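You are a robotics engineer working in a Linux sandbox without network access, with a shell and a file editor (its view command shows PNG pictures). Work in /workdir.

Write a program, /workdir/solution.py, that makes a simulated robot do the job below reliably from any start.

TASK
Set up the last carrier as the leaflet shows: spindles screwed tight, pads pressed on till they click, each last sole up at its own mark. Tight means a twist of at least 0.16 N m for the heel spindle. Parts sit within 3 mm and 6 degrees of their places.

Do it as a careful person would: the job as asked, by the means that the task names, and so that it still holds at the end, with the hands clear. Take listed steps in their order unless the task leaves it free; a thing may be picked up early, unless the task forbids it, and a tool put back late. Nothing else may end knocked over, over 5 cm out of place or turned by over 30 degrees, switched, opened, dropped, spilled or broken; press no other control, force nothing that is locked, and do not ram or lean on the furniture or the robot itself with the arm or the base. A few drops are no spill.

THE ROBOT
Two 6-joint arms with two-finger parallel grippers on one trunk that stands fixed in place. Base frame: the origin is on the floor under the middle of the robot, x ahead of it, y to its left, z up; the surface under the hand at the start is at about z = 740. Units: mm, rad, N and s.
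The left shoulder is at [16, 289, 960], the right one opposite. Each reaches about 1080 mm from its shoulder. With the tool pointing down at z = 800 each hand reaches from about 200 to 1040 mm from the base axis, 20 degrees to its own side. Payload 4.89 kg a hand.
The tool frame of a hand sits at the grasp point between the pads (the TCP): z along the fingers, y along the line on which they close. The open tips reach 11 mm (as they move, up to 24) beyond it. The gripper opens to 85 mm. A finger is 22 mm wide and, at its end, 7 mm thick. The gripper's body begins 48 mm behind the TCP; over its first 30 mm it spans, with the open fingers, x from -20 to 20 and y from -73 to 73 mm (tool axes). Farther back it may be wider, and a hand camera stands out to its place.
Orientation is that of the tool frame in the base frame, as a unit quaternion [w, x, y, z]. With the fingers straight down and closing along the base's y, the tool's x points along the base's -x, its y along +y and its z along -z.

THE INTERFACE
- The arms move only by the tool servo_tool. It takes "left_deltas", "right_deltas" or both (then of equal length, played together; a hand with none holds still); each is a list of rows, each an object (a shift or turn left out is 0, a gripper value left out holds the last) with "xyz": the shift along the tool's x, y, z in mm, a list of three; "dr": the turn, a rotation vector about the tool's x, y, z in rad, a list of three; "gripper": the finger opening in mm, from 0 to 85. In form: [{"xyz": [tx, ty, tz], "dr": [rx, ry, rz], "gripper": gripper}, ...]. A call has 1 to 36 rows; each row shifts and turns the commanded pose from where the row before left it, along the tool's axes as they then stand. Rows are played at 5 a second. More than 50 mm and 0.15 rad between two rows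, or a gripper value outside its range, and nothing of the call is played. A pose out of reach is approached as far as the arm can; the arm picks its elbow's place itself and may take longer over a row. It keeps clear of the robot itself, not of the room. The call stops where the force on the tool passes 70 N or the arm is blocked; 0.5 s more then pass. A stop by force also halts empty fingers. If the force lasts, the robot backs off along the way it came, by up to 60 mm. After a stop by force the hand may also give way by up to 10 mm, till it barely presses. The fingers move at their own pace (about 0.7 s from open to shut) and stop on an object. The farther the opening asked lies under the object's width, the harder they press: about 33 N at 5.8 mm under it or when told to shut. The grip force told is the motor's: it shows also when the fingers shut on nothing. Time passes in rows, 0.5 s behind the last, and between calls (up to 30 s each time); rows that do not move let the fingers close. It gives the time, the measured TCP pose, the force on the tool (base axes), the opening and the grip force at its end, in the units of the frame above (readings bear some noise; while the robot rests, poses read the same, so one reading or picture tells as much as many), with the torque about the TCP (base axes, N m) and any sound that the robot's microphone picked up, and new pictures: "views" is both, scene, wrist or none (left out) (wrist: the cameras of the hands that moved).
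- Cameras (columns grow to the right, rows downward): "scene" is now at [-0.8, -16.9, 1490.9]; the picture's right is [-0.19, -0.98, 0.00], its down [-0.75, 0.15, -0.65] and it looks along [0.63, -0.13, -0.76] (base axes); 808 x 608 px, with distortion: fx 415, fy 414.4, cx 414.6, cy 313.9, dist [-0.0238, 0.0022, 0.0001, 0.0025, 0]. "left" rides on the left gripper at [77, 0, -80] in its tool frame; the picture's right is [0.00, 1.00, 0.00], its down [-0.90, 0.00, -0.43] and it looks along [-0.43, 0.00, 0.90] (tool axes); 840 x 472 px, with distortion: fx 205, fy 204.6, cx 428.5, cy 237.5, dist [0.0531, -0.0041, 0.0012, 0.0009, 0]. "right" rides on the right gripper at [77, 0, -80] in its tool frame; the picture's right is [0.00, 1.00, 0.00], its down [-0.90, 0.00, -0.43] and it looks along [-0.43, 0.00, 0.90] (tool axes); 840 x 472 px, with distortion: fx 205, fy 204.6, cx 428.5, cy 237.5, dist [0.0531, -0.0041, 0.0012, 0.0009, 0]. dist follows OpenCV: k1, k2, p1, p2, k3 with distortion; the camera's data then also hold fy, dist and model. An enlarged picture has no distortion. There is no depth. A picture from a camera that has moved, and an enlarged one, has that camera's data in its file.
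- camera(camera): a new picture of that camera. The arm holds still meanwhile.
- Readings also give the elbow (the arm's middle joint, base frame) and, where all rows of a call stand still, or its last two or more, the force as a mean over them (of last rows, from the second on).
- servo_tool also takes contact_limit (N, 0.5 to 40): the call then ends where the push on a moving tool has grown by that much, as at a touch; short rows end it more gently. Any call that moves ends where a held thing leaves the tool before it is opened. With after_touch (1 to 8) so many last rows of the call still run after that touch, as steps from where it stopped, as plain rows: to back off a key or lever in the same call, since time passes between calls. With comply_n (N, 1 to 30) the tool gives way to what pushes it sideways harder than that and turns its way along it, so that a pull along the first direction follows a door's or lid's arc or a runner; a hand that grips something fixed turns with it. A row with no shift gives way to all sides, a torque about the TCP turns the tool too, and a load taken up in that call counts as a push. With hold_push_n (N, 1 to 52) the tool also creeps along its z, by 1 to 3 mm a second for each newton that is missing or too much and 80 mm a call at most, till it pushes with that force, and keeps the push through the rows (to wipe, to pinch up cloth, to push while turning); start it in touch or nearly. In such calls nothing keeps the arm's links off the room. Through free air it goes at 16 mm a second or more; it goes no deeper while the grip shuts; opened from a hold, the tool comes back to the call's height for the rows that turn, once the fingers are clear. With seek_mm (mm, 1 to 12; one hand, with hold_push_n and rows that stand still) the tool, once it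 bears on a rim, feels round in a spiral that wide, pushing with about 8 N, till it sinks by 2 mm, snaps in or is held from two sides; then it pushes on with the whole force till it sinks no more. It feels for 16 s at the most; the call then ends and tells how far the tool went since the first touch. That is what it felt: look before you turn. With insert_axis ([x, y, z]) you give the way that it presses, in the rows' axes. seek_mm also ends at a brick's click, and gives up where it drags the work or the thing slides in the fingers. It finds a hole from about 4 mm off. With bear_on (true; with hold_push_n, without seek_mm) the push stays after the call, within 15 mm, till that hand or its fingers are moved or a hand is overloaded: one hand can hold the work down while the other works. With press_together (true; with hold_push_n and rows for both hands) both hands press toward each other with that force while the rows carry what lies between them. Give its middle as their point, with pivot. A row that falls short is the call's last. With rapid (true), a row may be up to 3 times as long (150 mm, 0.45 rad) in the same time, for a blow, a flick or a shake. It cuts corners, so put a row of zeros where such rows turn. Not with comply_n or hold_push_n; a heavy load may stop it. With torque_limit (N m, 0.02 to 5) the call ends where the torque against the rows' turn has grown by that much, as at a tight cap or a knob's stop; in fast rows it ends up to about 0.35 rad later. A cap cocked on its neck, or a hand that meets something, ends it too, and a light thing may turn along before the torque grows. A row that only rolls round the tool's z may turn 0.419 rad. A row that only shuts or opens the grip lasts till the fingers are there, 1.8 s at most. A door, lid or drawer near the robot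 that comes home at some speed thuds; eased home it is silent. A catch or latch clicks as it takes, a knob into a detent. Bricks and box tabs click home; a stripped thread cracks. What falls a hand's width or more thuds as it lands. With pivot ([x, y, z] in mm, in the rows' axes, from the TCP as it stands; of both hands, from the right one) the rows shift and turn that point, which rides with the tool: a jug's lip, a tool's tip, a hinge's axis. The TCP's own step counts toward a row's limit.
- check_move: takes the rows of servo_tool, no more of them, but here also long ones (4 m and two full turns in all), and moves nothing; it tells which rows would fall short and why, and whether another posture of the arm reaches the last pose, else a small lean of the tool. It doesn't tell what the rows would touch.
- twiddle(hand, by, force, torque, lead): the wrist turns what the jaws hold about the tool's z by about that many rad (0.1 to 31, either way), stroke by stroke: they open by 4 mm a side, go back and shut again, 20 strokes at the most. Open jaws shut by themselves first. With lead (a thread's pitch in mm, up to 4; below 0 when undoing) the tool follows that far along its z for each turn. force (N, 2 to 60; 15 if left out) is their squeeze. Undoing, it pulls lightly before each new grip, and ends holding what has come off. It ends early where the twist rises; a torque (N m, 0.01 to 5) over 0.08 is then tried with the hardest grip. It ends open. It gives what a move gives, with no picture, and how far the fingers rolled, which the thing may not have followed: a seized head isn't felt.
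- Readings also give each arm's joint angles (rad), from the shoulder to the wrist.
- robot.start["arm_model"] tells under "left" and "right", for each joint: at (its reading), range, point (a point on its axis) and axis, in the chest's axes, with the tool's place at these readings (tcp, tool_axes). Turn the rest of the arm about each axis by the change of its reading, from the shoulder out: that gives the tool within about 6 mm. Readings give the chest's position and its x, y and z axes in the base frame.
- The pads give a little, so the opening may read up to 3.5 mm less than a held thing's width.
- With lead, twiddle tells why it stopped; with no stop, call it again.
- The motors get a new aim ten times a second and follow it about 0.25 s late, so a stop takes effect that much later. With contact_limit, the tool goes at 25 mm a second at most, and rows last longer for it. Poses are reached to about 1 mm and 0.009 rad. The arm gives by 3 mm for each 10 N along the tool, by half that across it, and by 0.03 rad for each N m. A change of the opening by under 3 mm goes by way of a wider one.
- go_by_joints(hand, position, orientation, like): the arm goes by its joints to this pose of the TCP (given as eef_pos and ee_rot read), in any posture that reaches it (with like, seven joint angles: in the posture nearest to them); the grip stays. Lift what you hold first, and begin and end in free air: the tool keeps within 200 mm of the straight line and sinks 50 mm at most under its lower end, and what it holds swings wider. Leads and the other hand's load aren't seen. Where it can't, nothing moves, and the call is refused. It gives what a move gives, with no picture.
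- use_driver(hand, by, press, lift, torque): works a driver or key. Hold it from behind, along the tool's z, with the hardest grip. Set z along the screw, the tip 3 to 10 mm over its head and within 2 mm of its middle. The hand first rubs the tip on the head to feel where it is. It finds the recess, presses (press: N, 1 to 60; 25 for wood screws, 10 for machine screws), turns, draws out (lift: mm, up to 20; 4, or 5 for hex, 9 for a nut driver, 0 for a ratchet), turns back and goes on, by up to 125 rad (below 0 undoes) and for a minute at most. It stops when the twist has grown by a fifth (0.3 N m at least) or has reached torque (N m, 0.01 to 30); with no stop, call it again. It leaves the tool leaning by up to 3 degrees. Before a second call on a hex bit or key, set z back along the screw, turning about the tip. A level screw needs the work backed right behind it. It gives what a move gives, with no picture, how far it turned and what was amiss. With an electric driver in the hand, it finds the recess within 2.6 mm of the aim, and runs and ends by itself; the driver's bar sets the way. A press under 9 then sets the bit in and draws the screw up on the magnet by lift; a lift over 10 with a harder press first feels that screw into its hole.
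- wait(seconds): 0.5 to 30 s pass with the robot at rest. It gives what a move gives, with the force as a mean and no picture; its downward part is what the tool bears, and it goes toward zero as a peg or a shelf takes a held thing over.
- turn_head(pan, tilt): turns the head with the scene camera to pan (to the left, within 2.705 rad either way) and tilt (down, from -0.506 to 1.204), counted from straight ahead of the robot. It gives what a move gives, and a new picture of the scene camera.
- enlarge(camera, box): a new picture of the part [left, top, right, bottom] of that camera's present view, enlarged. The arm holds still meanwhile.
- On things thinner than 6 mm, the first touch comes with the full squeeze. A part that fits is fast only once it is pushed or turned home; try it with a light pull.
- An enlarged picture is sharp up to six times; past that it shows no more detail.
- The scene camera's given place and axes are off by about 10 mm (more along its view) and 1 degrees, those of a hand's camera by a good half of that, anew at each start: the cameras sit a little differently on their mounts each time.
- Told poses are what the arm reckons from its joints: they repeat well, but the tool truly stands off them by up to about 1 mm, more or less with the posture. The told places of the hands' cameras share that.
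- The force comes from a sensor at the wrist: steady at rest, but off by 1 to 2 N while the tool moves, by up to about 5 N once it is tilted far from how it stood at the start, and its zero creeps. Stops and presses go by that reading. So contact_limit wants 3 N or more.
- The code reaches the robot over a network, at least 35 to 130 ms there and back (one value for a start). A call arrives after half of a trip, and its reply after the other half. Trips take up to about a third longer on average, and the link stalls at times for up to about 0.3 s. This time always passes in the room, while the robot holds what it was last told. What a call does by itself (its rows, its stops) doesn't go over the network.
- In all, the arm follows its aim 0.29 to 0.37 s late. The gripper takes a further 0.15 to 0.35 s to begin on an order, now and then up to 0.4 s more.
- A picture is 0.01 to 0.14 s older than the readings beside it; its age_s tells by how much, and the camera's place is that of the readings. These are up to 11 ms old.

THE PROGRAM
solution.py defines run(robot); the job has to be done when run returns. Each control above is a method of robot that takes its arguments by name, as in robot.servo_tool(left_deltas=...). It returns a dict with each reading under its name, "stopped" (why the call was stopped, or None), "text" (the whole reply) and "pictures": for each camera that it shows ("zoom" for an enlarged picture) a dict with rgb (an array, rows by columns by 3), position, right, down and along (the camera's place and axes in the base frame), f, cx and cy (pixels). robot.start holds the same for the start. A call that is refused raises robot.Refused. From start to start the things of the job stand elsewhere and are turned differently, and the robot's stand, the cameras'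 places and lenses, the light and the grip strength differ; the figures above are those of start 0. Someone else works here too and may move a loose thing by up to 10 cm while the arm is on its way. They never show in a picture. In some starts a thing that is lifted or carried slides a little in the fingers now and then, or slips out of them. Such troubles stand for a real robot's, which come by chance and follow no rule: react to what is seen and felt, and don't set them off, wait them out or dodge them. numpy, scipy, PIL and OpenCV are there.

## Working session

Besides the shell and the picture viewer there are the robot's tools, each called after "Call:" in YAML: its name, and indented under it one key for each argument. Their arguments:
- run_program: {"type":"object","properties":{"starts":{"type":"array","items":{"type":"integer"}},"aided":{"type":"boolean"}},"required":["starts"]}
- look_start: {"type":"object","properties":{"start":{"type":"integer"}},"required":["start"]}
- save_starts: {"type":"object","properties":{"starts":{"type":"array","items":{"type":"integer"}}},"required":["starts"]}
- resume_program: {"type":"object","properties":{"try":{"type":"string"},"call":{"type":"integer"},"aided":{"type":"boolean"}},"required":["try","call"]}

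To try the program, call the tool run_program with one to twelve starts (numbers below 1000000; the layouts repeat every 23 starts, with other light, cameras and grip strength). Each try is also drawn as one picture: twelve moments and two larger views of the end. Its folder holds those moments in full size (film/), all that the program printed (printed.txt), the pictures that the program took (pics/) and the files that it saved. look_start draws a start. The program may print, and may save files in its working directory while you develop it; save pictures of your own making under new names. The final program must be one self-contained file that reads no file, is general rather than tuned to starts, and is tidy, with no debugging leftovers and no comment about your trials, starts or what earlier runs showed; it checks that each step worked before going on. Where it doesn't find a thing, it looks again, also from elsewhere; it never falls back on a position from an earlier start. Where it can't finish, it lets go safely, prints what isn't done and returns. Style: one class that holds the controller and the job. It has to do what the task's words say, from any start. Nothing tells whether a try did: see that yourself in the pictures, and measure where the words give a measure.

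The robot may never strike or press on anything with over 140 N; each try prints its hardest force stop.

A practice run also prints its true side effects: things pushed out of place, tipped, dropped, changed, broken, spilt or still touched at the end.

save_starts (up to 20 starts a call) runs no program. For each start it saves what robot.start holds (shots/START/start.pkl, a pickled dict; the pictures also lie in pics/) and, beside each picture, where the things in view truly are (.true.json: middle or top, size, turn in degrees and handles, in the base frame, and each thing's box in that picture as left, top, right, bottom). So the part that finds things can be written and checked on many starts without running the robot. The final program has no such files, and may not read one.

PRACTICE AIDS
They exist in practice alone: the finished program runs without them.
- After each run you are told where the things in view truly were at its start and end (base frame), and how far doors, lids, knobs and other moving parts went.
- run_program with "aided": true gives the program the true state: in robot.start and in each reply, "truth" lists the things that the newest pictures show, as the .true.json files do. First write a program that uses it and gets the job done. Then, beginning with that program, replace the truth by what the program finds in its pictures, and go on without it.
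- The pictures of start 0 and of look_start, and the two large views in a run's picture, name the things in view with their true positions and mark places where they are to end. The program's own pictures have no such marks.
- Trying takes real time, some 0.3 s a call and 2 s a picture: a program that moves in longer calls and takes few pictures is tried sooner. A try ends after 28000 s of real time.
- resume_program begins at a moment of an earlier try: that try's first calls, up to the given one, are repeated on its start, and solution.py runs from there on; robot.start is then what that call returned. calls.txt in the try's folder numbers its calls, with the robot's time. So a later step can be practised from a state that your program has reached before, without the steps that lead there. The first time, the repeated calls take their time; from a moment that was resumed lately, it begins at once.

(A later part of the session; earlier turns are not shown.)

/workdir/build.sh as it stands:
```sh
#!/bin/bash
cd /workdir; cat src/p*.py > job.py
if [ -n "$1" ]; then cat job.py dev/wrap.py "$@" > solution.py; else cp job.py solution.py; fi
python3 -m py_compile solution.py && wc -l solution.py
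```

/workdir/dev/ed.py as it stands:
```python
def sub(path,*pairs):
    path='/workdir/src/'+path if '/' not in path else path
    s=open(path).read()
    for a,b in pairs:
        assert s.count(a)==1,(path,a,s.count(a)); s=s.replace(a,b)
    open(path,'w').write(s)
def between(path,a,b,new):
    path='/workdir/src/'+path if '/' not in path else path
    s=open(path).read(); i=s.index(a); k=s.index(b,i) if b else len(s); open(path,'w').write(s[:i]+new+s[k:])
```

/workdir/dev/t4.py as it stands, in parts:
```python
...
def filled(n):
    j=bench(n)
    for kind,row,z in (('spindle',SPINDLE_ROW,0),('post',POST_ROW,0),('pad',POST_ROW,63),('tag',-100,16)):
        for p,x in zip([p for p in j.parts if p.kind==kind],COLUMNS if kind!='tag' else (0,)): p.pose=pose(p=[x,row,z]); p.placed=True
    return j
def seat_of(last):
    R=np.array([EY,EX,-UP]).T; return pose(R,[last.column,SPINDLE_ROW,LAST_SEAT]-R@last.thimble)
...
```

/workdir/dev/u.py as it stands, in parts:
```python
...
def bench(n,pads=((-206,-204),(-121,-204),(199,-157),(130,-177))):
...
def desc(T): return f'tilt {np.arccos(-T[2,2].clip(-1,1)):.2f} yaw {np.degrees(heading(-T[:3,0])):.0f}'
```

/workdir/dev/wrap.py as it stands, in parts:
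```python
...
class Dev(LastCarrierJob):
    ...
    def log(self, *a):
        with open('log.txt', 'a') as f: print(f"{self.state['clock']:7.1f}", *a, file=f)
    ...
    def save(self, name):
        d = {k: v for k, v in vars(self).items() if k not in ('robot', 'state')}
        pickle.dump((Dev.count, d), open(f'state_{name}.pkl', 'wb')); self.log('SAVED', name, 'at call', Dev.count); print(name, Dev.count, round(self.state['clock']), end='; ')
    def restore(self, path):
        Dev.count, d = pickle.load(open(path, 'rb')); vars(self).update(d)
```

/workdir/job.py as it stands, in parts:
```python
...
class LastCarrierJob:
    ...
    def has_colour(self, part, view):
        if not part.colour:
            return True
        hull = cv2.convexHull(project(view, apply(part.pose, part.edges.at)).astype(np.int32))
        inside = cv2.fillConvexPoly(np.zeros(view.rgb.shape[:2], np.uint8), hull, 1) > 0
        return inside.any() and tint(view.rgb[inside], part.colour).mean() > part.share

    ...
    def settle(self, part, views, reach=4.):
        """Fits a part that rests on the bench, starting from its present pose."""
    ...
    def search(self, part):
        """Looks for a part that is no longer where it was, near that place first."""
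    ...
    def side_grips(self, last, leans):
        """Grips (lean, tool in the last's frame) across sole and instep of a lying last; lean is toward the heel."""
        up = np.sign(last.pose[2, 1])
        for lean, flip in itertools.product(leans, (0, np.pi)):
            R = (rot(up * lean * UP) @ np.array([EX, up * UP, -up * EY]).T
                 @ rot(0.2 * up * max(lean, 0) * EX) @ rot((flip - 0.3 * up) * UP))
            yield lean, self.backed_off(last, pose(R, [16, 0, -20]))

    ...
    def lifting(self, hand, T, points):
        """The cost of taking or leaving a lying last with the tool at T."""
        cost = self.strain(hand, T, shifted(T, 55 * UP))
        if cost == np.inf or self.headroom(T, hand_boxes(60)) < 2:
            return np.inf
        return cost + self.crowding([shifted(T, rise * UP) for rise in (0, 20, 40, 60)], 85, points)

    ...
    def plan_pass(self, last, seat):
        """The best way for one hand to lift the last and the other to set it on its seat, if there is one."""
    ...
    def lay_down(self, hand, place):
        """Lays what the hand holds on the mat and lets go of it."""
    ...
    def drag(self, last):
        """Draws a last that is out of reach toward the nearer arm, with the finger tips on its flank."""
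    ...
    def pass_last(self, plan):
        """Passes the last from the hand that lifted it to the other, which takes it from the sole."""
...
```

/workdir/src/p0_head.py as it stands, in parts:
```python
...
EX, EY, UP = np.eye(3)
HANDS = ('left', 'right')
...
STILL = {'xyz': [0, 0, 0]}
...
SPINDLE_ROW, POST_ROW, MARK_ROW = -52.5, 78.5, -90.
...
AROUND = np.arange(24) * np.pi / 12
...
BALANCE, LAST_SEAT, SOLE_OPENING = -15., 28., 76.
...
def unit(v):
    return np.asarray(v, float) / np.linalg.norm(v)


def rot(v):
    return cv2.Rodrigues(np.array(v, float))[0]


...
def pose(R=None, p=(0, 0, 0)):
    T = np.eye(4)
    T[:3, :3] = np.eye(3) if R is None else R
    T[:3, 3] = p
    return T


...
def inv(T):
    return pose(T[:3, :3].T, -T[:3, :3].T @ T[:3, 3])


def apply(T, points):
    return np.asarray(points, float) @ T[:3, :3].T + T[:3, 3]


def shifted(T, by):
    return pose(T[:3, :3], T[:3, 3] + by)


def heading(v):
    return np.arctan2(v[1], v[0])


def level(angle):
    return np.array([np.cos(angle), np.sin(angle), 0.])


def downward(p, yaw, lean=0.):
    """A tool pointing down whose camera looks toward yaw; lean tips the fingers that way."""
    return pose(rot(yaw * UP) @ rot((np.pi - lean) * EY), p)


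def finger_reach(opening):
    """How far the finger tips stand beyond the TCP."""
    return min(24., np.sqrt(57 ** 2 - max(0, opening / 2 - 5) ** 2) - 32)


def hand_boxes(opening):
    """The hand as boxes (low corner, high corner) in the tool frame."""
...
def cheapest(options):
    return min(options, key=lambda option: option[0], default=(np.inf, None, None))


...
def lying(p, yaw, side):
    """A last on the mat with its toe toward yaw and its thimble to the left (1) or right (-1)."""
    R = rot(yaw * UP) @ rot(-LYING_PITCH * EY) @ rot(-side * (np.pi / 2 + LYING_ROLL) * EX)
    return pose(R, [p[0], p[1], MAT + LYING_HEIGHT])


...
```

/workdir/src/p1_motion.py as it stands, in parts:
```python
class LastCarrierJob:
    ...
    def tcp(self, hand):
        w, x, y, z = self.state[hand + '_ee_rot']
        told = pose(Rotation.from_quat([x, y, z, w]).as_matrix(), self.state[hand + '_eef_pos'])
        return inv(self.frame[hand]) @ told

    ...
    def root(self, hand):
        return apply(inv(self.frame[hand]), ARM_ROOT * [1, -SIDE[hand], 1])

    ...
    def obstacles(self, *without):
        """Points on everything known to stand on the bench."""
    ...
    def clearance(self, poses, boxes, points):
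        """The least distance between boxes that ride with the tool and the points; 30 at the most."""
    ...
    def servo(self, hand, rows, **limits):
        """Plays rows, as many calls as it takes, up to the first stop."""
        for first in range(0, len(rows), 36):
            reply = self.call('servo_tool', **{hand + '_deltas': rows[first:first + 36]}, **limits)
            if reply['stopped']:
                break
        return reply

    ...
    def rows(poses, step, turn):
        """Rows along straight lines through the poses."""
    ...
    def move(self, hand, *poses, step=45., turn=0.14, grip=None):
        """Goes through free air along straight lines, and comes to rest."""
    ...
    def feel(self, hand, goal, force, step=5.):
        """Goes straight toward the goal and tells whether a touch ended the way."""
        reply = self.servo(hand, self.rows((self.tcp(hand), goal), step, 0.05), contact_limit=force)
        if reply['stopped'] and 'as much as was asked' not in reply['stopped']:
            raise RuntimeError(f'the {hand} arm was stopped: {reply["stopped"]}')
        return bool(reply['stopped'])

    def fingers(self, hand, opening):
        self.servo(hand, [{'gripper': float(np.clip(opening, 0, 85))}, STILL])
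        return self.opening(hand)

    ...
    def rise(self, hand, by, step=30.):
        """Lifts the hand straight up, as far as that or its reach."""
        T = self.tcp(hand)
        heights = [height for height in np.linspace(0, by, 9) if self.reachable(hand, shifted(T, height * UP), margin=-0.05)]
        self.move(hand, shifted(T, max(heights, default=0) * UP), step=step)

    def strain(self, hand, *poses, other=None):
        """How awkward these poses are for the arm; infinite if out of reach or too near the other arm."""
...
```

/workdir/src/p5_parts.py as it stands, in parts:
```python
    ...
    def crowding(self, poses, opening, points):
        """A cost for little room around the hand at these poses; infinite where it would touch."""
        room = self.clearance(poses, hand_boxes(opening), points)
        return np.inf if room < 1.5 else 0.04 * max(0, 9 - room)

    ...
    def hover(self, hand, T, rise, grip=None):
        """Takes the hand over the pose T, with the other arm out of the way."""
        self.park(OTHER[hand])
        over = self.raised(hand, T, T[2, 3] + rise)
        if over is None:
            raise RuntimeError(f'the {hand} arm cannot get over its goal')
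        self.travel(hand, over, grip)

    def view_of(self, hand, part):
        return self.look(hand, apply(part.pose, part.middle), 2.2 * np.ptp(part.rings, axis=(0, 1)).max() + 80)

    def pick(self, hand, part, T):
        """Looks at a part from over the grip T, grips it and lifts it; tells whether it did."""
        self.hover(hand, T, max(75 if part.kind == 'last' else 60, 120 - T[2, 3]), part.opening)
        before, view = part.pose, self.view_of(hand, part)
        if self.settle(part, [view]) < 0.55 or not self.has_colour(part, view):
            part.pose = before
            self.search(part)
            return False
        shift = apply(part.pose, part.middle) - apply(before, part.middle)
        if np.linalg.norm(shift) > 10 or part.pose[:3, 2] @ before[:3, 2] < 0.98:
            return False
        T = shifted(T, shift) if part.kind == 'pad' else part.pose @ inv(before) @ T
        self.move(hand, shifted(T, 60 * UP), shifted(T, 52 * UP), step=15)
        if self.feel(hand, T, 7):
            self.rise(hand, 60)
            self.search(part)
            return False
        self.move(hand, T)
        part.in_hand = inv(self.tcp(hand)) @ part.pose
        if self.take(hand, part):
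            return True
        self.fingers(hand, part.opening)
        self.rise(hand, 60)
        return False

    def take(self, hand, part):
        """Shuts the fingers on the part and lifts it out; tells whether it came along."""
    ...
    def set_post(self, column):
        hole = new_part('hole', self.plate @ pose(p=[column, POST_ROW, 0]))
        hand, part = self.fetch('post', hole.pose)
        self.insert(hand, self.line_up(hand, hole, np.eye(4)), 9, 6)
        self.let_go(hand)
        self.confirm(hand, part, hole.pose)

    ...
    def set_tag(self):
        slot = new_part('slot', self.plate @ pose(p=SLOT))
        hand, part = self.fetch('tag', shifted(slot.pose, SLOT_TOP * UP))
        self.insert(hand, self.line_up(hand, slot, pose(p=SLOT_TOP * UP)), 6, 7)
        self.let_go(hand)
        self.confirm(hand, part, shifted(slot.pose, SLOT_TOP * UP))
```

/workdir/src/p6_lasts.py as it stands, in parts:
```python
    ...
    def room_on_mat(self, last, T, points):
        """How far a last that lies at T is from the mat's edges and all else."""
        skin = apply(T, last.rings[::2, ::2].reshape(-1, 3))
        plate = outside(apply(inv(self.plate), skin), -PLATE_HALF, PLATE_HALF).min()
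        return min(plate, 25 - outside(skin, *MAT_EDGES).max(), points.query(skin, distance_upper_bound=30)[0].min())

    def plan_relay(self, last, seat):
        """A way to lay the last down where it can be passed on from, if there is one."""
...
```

View /tmp/a.png

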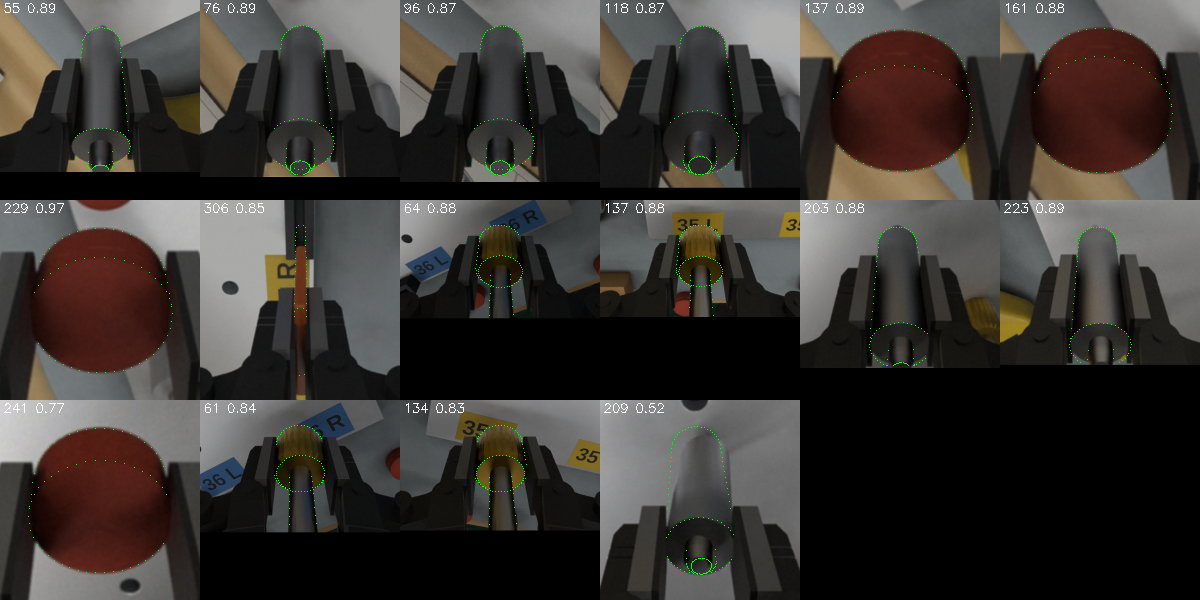

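```bash
cd /workdir/dev; python3 - <<'EOF'
from ed import *
sub('p5_parts.py',("""                return T
        raise RuntimeError(f'the {part.kind} does not stay put""","""                return T
            drop = (self.tcp(hand) - T)[2, 3] - part.depth - 1
            part.in_hand = inv(T) @ shifted(T @ part.in_hand, -drop * UP)
            self.rise(hand, 30)
        raise RuntimeError(f'the {part.kind} does not stay put"""),("SLOT_TOP * UP)), 6, 7)","SLOT_TOP * UP)), 6, 5)"),("np.eye(4)), 9, 6)","np.eye(4)), 9, 5)"))
EOF
cat > d4.py <<'EOF'
def run(robot):
    j = Dev.__new__(Dev); j.robot = robot; j.state = dict(robot.start); t = time.time(); clock = robot.start['clock']
    j.restore('/workdir/runs/014_start3/state_yL.pkl' if clock < 400 else '/workdir/runs/014_start2/state_p-156.pkl')
    L = {p.colour[0] + p.foot: p for p in j.parts if p.kind == 'last'}
    def relay(last):
        pts = j.obstacles(last)
        c, h, side = cheapest((abs(l) + j.lifting(h, last.pose @ s, pts), h, s) for l, s in j.side_grips(last, (0, .2, .35, .5, .6, .7)) for h in HANDS)
        if c == np.inf: return j.drag(last)
        if not j.pick(h, last, last.pose @ side): raise RuntimeError('no pick')
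        j.lay_down(h, lying((-310, -20), heading(last.pose[:3, 0]), -np.sign(last.pose[2, 1])))
    def only_pass(last):
        R = np.array([EY, EX, -UP]).T; pl = j.plan_pass(last, pose(R, [last.column, SPINDLE_ROW, LAST_SEAT] - R @ last.thimble))
        if not j.pick(pl.giver, last, last.pose @ pl.side): raise RuntimeError('no pick')
        j.save('picked'); j.pass_last(pl)
    if clock < 400:
        steps = [('drag', j.drag, L['bL']), ('bL', relay, L['bL']), ('pass', only_pass, L['bR'])]
    else:
        Dev.count = 255; j.rise('left', 40)
        pad = min((p for p in j.parts if p.kind == 'pad'), key=lambda p: np.linalg.norm(p.pose[:2, 3] - [-146, -159])); pad.pose = pose(p=[156, POST_ROW, 63]); pad.placed = True
        steps = [('bR', j.set_last, L['bR']), ('d', j.set_pad, -156), ('t', lambda _: j.set_tag(), 0), ('yL', j.set_last, L['yL'])]
    for name, step, arg in steps:
        try: step(arg); j.save(name)
        except Exception as e:
            print(name, 'FAILED', repr(e)[:300]); j.log('FAILED', traceback.format_exc()); break
    print('wall', time.time() - t)
EOF
cd ..; ./build.sh dev/d4.py; sed -n '57p;255p' runs/014_start3/calls.txt; sed -n '254,256p' runs/014_start2/calls.txt
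```

```text
1615 solution.py
57 179.3 s servo_tool
254 568.5 s servo_tool
255 570.4 s servo_tool
256 571.9 s servo_tool
```

Call:
resume_program:
  try: "014_start3"
  call: 57
  aided: true

```text
start 3: the program ran to its end; ended at 198 s after 7 calls; force stops 0; side effects: carrier spindle3 on the floor; picture: runs/015_start3/film.png
truly, at the start (base frame, mm): carrier plate middle [832.0, -68.0, 763.0], turned -135.0 degrees; toe post middle [519.0, -123.0, 799.0], turned -135.0 degrees; left-foot yellow last middle [1033.0, 127.0, 779.0], turned -53.0 degrees; toe post middle [477.0, -166.0, 799.0], turned -135.0 degrees; right-foot yellow last middle [545.0, -362.0, 779.0], turned -37.0 degrees; toe post middle [434.0, -208.0, 799.0], turned -135.0 degrees; left-foot blue last middle [1125.0, 218.0, 779.0], turned -53.0 degrees; toe post middle [392.0, -250.0, 799.0], turned -135.0 degrees; right-foot blue last middle [637.0, -269.0, 779.0], turned -37.0 degrees; lot tag middle [703.0, 61.0, 774.0], turned -135.0 degrees; heel spindle middle [1014.0, 372.0, 800.0], turned -135.0 degrees; toe pad middle [868.0, 189.0, 757.0], turned -20.0 degrees; heel spindle middle [972.0, 329.0, 800.0], turned -135.0 degrees; toe pad middle [728.0, 114.0, 757.0], turned -30.0 degrees; heel spindle middle [929.0, 287.0, 800.0], turned -135.0 degrees; toe pad middle [663.0, 22.0, 757.0], turned 76.0 degrees
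truly, at the end (base frame, mm): carrier plate middle [832.0, -68.0, 763.0], turned -135.0 degrees; toe post middle [519.0, -123.0, 799.0], turned -135.0 degrees; left-foot yellow last middle [912.0, -8.0, 793.0], turned -53.0 degrees; toe post middle [477.0, -166.0, 799.0], turned -135.0 degrees; right-foot yellow last middle [545.0, -362.0, 779.0], turned -37.0 degrees; toe post middle [434.0, -208.0, 799.0], turned -135.0 degrees; left-foot blue last middle [1125.0, 218.0, 779.0], turned -53.0 degrees; toe post middle [392.0, -250.0, 799.0], turned -135.0 degrees; right-foot blue last middle [637.0, -269.0, 779.0], turned -37.0 degrees; lot tag middle [703.0, 61.0, 774.0], turned -135.0 degrees; heel spindle middle [1014.0, 372.0, 800.0], turned -135.0 degrees; toe pad middle [868.0, 189.0, 757.0], turned -20.0 degrees; heel spindle middle [972.0, 329.0, 800.0], turned -135.0 degrees; toe pad middle [728.0, 114.0, 757.0], turned -30.0 degrees; heel spindle middle [929.0, 287.0, 800.0], turned -135.0 degrees; toe pad middle [663.0, 22.0, 757.0], turned 76.0 degrees
drag FAILED RuntimeError('the left arm did not get to its goal')
wall 31.837515115737915
```

```bash
cd /workdir; ./lg 015_start3 0 100; grep -A12 FAILED runs/015_start3/log.txt | grep "File" | cut -c1-100
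```

```text
58 travel/move r 6 [777.9 171.7 359.3] F [0.8 0.4 0.5] w 85.1 0.0
59 travel/move l 12 [-431.9 -28.2 98.2] F [-1.2 -3.9 4.2] w 3.4 0.1
60 drag/move l 5 [-431.2 -28.0 86.0] F [-1.6 -4 4.2] w 3.4 0.0
61 drag/lifting_force l 3 [-431.1 -27.9 86.1] F [-1.2 -4 4.2] w 3.4 0.1
62 drag/feel l 14 {5} [-430.9 -28.2 75.0] F [-1.8 -4.1 5.3] w 3.4 0.2 TOUCH10 
63 <module>/run/drag l 28 {'hold_push_n': 16.0} [-325.6 -51.7 34.0] F [-34.5 23.8 16.7] w 3.4 0.1
64 rise/move l 4 [-315.7 -58.5 65.4] F [-2.3 -3.4 4] w 3.4 0.0 heard: thud
FAILED Traceback (most recent call last):
  File "solution.py", line 1612, in run
  File "solution.py", line 1481, in drag
  File "solution.py", line 508, in rise
  File "solution.py", line 449, in move
```

View /workdir/runs/015_start3/film.png

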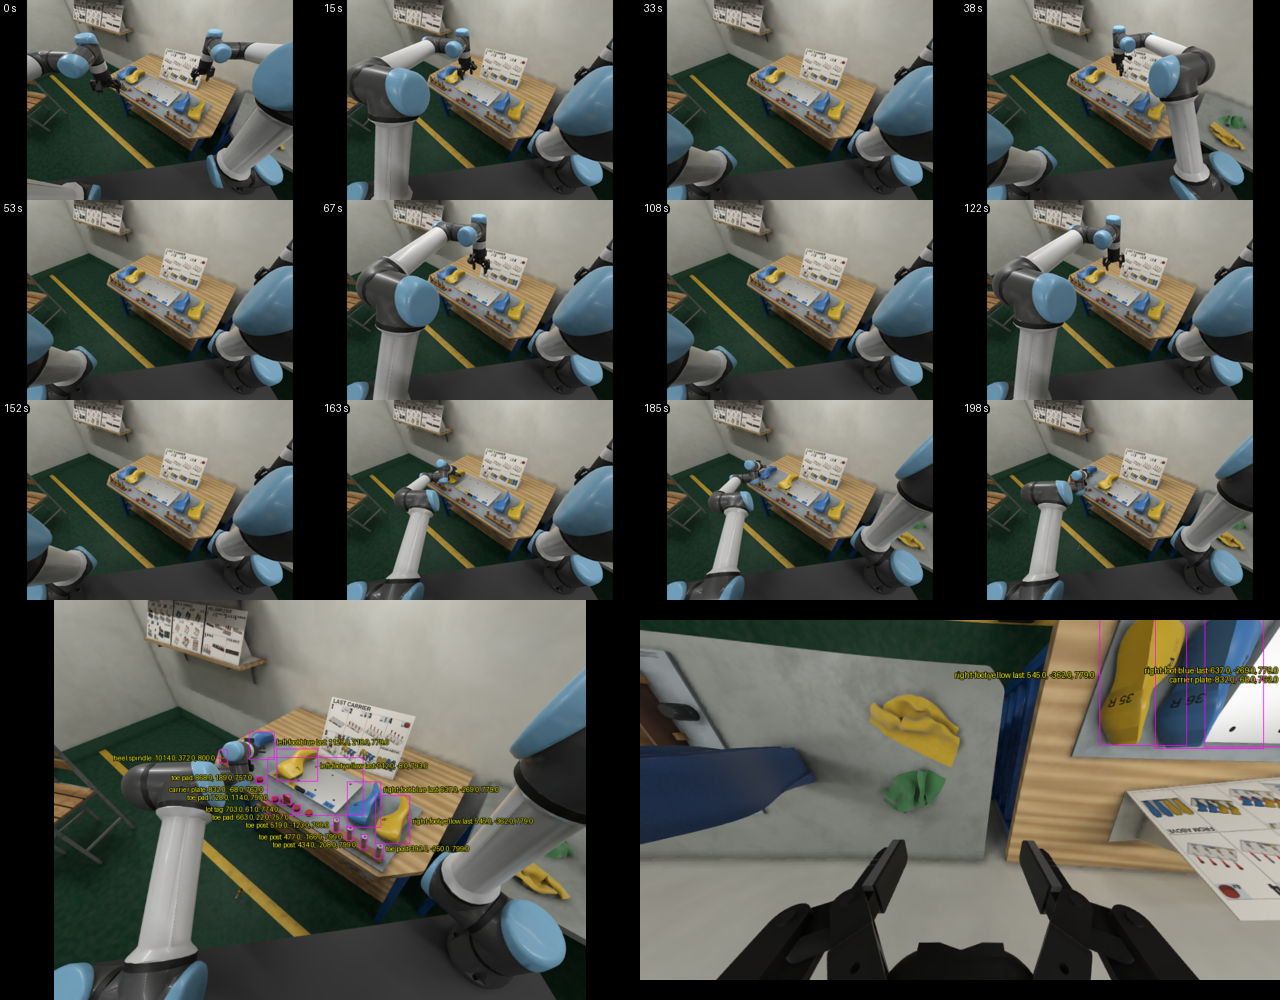

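```bash
cd /workdir/dev; python3 - <<'EOF'
from ed import *
between('p6_lasts.py',"    def drag(","    def measure_last",'''    def heel_grips(self, last):
        """Grips (cost, tool pose) with one finger behind the sole of a lying last and one on its flank."""
        up, skin = np.sign(last.pose[2, 1]), apply(last.pose, last.rings.reshape(-1, 3))
        for x, lean, flip in itertools.product((-45, -60, -75), (0.3, 0.5, 0.7, 0.85, 1.), (0, np.pi)):
            T = downward(apply(last.pose, [x, 20 * up, -16]), heading(last.pose[:3, 0]), lean)
            T = T @ pose(rot(flip * UP), -finger_reach(85) * UP)
            while self.clearance([T], hand_boxes(85), skin) < 1:
                T = shifted(T, UP)
            yield lean - x / 100, T

    def plan_drag(self, last):
        """The best (cost, hand, grip, pull) for drawing a last toward the arm that is nearest to it."""
        hand = min(HANDS, key=lambda hand: np.linalg.norm(self.root(hand) - last.pose[:3, 3]))
        toward, points = unit((self.root(hand) - last.pose[:3, 3]) * [1, 1, 0]), self.obstacles(last)
        tree, options = KDTree(points), []
        pulls = [length * level(angle) for angle in AROUND for length in (30, 60, 90, 120)]
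        pulls = [pull for pull in pulls if pull @ toward > 15
                 and min(self.room_on_mat(last, shifted(last.pose, s * pull), tree) for s in (0.5, 1)) > 10]
        for (cost, T), pull in itertools.product(self.heel_grips(last), pulls):
            cost += self.strain(hand, T, shifted(T, 55 * UP), shifted(T, pull)) - pull @ toward / 50
            if cost < min((option[0] for option in options), default=np.inf):
                way = [shifted(T, share * pull + rise * UP) for share in (0, 0.5, 1) for rise in (-5, 30)]
                options.append((cost + self.crowding(way, 85, points), hand, T, pull))
        return min(options, key=lambda option: option[0], default=(np.inf,) * 4)

    def drag(self, last):
        """Draws a last that is out of reach over the mat by its heel."""
        cost, hand, T, pull = self.plan_drag(last)
        if cost == np.inf:
            raise RuntimeError('the last is out of reach')
        T = self.approach(hand, last, T)
        if T is None:
            return
        self.feel(hand, shifted(T, -6 * UP), 5, step=3)
        self.move(hand, shifted(self.tcp(hand), 4 * UP))
        self.fingers(hand, 60)
        self.servo(hand, self.rows((self.tcp(hand), shifted(self.tcp(hand), pull)), 6, 1) + [STILL])
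        self.fingers(hand, 85)
        self.rise(hand, 50)
        last.pose = shifted(last.pose, pull)
        self.search(last)

''')
between('p5_parts.py',"    def pick(self","    def take(self",'''    def approach(self, hand, part, T):
        """Looks at a part from over the grip T and gives the grip as corrected; None if the part lies otherwise."""
        self.hover(hand, T, max(75 if part.kind == 'last' else 60, 120 - T[2, 3]), part.opening)
        before, view = part.pose, self.view_of(hand, part)
        if self.settle(part, [view]) < 0.55 or not self.has_colour(part, view):
            part.pose = before
            self.search(part)
            return None
        shift = apply(part.pose, part.middle) - apply(before, part.middle)
        if np.linalg.norm(shift) > 10 or part.pose[:3, 2] @ before[:3, 2] < 0.98:
            return None
        T = shifted(T, shift) if part.kind == 'pad' else part.pose @ inv(before) @ T
        self.move(hand, shifted(T, 55 * UP), shifted(T, 48 * UP), step=15)
        return T

    def pick(self, hand, part, T):
        """Grips a part with the tool at about T and lifts it; tells whether it did."""
        T = self.approach(hand, part, T)
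        if T is None:
            return False
        if self.feel(hand, T, 7):
            self.rise(hand, 60)
            self.search(part)
            return False
        self.move(hand, T)
        part.in_hand = inv(self.tcp(hand)) @ part.pose
        if self.take(hand, part):
            return True
        self.fingers(hand, part.opening)
        self.rise(hand, 60)
        return False

''')
EOF
cd ..; ./build.sh; cd dev; cat > t7.py <<'EOF'
from t4 import *
for n,full in ((3,0),(3,1),((868,-104,-135),0),((868,-33,-135),0),((903,-68,-135),0)):
    j=bench(n) if full else filled(n); L={(p.colour[0]+p.foot):p for p in j.parts if p.kind=='last'}
    for k in ('bR','yR','yL'): L[k].pose=seat_of(L[k])
    last=L['bL']; t=time.time(); c,h,T,pull=j.plan_drag(last)
    print(n,full,np.linalg.norm(j.root('left')[:2]-[-410,4.5]).round(),c, c<np.inf and (h,desc(T),T[2,0].round(2),T[:3,3],apply(inv(last.pose),T[:3,3]),pull),f'{time.time()-t:.1f}')
    if c<np.inf:
        last.pose=shifted(last.pose,pull); pl=j.plan_relay(last,seat_of(last)); print('   relay',pl and desc(last.pose@pl.side))
EOF
python3 t7.py
```

```text
1571 solution.py
3 0 1084.0 inf False 0.2
3 1 1084.0 inf False 0.2
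(868, -104, -135) 0 1126.0 inf False 0.2
(868, -33, -135) 0 1114.0 inf False 0.2
(903, -68, -135) 0 1154.0 inf False 0.1
```

```bash
cd /workdir && ls -la . src dev | head -100 && wc -l src/*.py && cat build.sh
```

```text
.:
total 232
drwxr-xr-x  9 agent agent  4096 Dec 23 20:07 .
drwxr-xr-x 22 root  root   4096 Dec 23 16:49 ..
drwxr-xr-x  2 agent agent  4096 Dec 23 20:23 __pycache__
-rwxr-xr-x  1 agent agent   198 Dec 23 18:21 build.sh
drwxr-xr-x  2 agent agent  4096 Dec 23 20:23 dev
-rw-r--r--  1 agent agent 83614 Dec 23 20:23 job.py
-rw-r--r--  1 agent agent   754 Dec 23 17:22 k0.py
-rw-r--r--  1 agent agent   989 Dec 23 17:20 layout.py
-rwxr-xr-x  1 agent agent  1052 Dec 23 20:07 lg
-rw-r--r--  1 agent agent   620 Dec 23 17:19 mont.py
drwxr-xr-x  2 agent agent  4096 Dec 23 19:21 pics
drwxr-xr-x 33 agent agent  4096 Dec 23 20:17 runs
drwxr-xr-x 14 agent agent  4096 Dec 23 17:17 shots
-rw-r--r--  1 agent agent 83614 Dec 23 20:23 solution.py
drwxr-xr-x  2 agent agent  4096 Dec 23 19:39 src
drwxr-xr-x  3 agent agent  4096 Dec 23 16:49 start0

dev:
total 59724
drwxr-xr-x 2 agent agent     4096 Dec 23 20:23 .
drwxr-xr-x 9 agent agent     4096 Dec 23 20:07 ..
-rw-r--r-- 1 agent agent      602 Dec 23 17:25 a1.py
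-rw-r--r-- 1 agent agent     1074 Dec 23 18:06 a10.py
-rw-r--r-- 1 agent agent     2383 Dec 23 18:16 a11.py
-rw-r--r-- 1 agent agent     1629 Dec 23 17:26 a2.py
-rw-r--r-- 1 agent agent     2299 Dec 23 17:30 a3.py
-rw-r--r-- 1 agent agent     1458 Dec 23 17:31 a4.py
-rw-r--r-- 1 agent agent     1760 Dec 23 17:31 a5.py
-rw-r--r-- 1 agent agent      380 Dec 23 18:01 a6.py
-rw-r--r-- 1 agent agent     1138 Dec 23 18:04 a7.py
-rw-r--r-- 1 agent agent      797 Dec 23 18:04 a8.py
-rw-r--r-- 1 agent agent      442 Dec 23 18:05 a9.py
-rw-r--r-- 1 agent agent     1618 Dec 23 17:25 an.py
-rw-r--r-- 1 agent agent      725 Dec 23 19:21 b1.py
-rw-r--r-- 1 agent agent      804 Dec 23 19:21 b2.py
-rw-r--r-- 1 agent agent     1247 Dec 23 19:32 b3.py
-rw-r--r-- 1 agent agent      985 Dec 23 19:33 b4.py
-rw-r--r-- 1 agent agent     1721 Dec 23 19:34 b5.py
-rw-r--r-- 1 agent agent      637 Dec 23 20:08 c1.py
-rw-r--r-- 1 agent agent      587 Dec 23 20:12 c2.py
-rw-r--r-- 1 agent agent     1289 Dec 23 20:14 c3.py
-rw-r--r-- 1 agent agent      508 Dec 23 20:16 c4.py
-rw-r--r-- 1 agent agent     2292 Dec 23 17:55 cal.py
-rw-r--r-- 1 agent agent      470 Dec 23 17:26 cal004.pkl
-rw-r--r-- 1 agent agent      830 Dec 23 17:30 cal005.pkl
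-rw-r--r-- 1 agent agent     1782 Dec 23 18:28 d1.py
-rw-r--r-- 1 agent agent      865 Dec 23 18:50 d2.py
-rw-r--r-- 1 agent agent     2507 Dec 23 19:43 d3.py
-rw-r--r-- 1 agent agent     1751 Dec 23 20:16 d4.py
-rw-r--r-- 1 agent agent     1520 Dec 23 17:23 e1.py
-rw-r--r-- 1 agent agent     1885 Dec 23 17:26 e2.py
-rw-r--r-- 1 agent agent     1150 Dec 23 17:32 e3.py
-rw-r--r-- 1 agent agent     1018 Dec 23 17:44 e4.py
-rw-r--r-- 1 agent agent     6059 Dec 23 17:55 e5.py
-rw-r--r-- 1 agent agent     2495 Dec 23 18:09 e6.py
-rw-r--r-- 1 agent agent      418 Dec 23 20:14 ed.py
-rw-r--r-- 1 agent agent     5343 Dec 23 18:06 fitlast.py
-rw-r--r-- 1 agent agent  6989168 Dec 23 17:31 hull.pkl
-rw-r--r-- 1 agent agent  2031261 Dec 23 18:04 hull2.pkl
-rw-r--r-- 1 agent agent 21551738 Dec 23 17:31 lastmasks.pkl
-rw-r--r-- 1 agent agent     2329 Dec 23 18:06 lastmodel.pkl
-rw-r--r-- 1 agent agent 30336455 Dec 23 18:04 lastviews.pkl
-rw-r--r-- 1 agent agent     6315 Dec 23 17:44 lib.py
-rw-r--r-- 1 agent agent      186 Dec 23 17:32 s2.py
-rw-r--r-- 1 agent agent      349 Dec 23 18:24 t0.py
-rw-r--r-- 1 agent agent      452 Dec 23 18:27 t1.py
-rw-r--r-- 1 agent agent      799 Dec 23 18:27 t2.py
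-rw-r--r-- 1 agent agent      791 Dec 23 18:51 t3.py
-rw-r--r-- 1 agent agent     1456 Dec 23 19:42 t4.py
-rw-r--r-- 1 agent agent     1119 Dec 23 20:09 t5.py
-rw-r--r-- 1 agent agent     1452 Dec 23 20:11 t6.py
-rw-r--r-- 1 agent agent      650 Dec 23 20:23 t7.py
-rw-r--r-- 1 agent agent     3394 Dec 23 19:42 u.py
-rw-r--r-- 1 agent agent      398 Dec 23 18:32 v1.py
-rw-r--r-- 1 agent agent      485 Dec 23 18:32 v2.py
-rw-r--r-- 1 agent agent     2251 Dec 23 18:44 v3.py
-rw-r--r-- 1 agent agent      703 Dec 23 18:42 v4.py
-rw-r--r-- 1 agent agent     2063 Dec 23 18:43 v5.py
-rw-r--r-- 1 agent agent     3472 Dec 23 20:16 wrap.py

src:
total 112
drwxr-xr-x 2 agent agent  4096 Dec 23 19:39 .
drwxr-xr-x 9 agent agent  4096 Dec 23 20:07 ..
-rw-r--r-- 1 agent agent 13216 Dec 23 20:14 p0_head.py
-rw-r--r-- 1 agent agent 13226 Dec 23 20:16 p1_motion.py
-rw-r--r-- 1 agent agent  8795 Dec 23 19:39 p2_vision.py
-rw-r--r-- 1 agent agent  7422 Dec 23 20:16 p3_fit.py
-rw-r--r-- 1 agent agent  8242 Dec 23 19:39 p4_survey.py
-rw-r--r-- 1 agent agent 20971 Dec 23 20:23 p5_parts.py
-rw-r--r-- 1 agent agent 11692 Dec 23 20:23 p6_lasts.py
-rw-r--r-- 1 agent agent    50 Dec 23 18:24 p9_end.py
  286 src/p0_head.py
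  250 src/p1_motion.py
  159 src/p2_vision.py
  118 src/p3_fit.py
  140 src/p4_survey.py
  408 src/p5_parts.py
  207 src/p6_lasts.py
    3 src/p9_end.py
 1571 total
#!/bin/bash
cd /workdir; cat src/p*.py > job.py
if [ -n "$1" ]; then cat job.py dev/wrap.py "$@" > solution.py; else cp job.py solution.py; fi
python3 -m py_compile solution.py && wc -l solution.py
```

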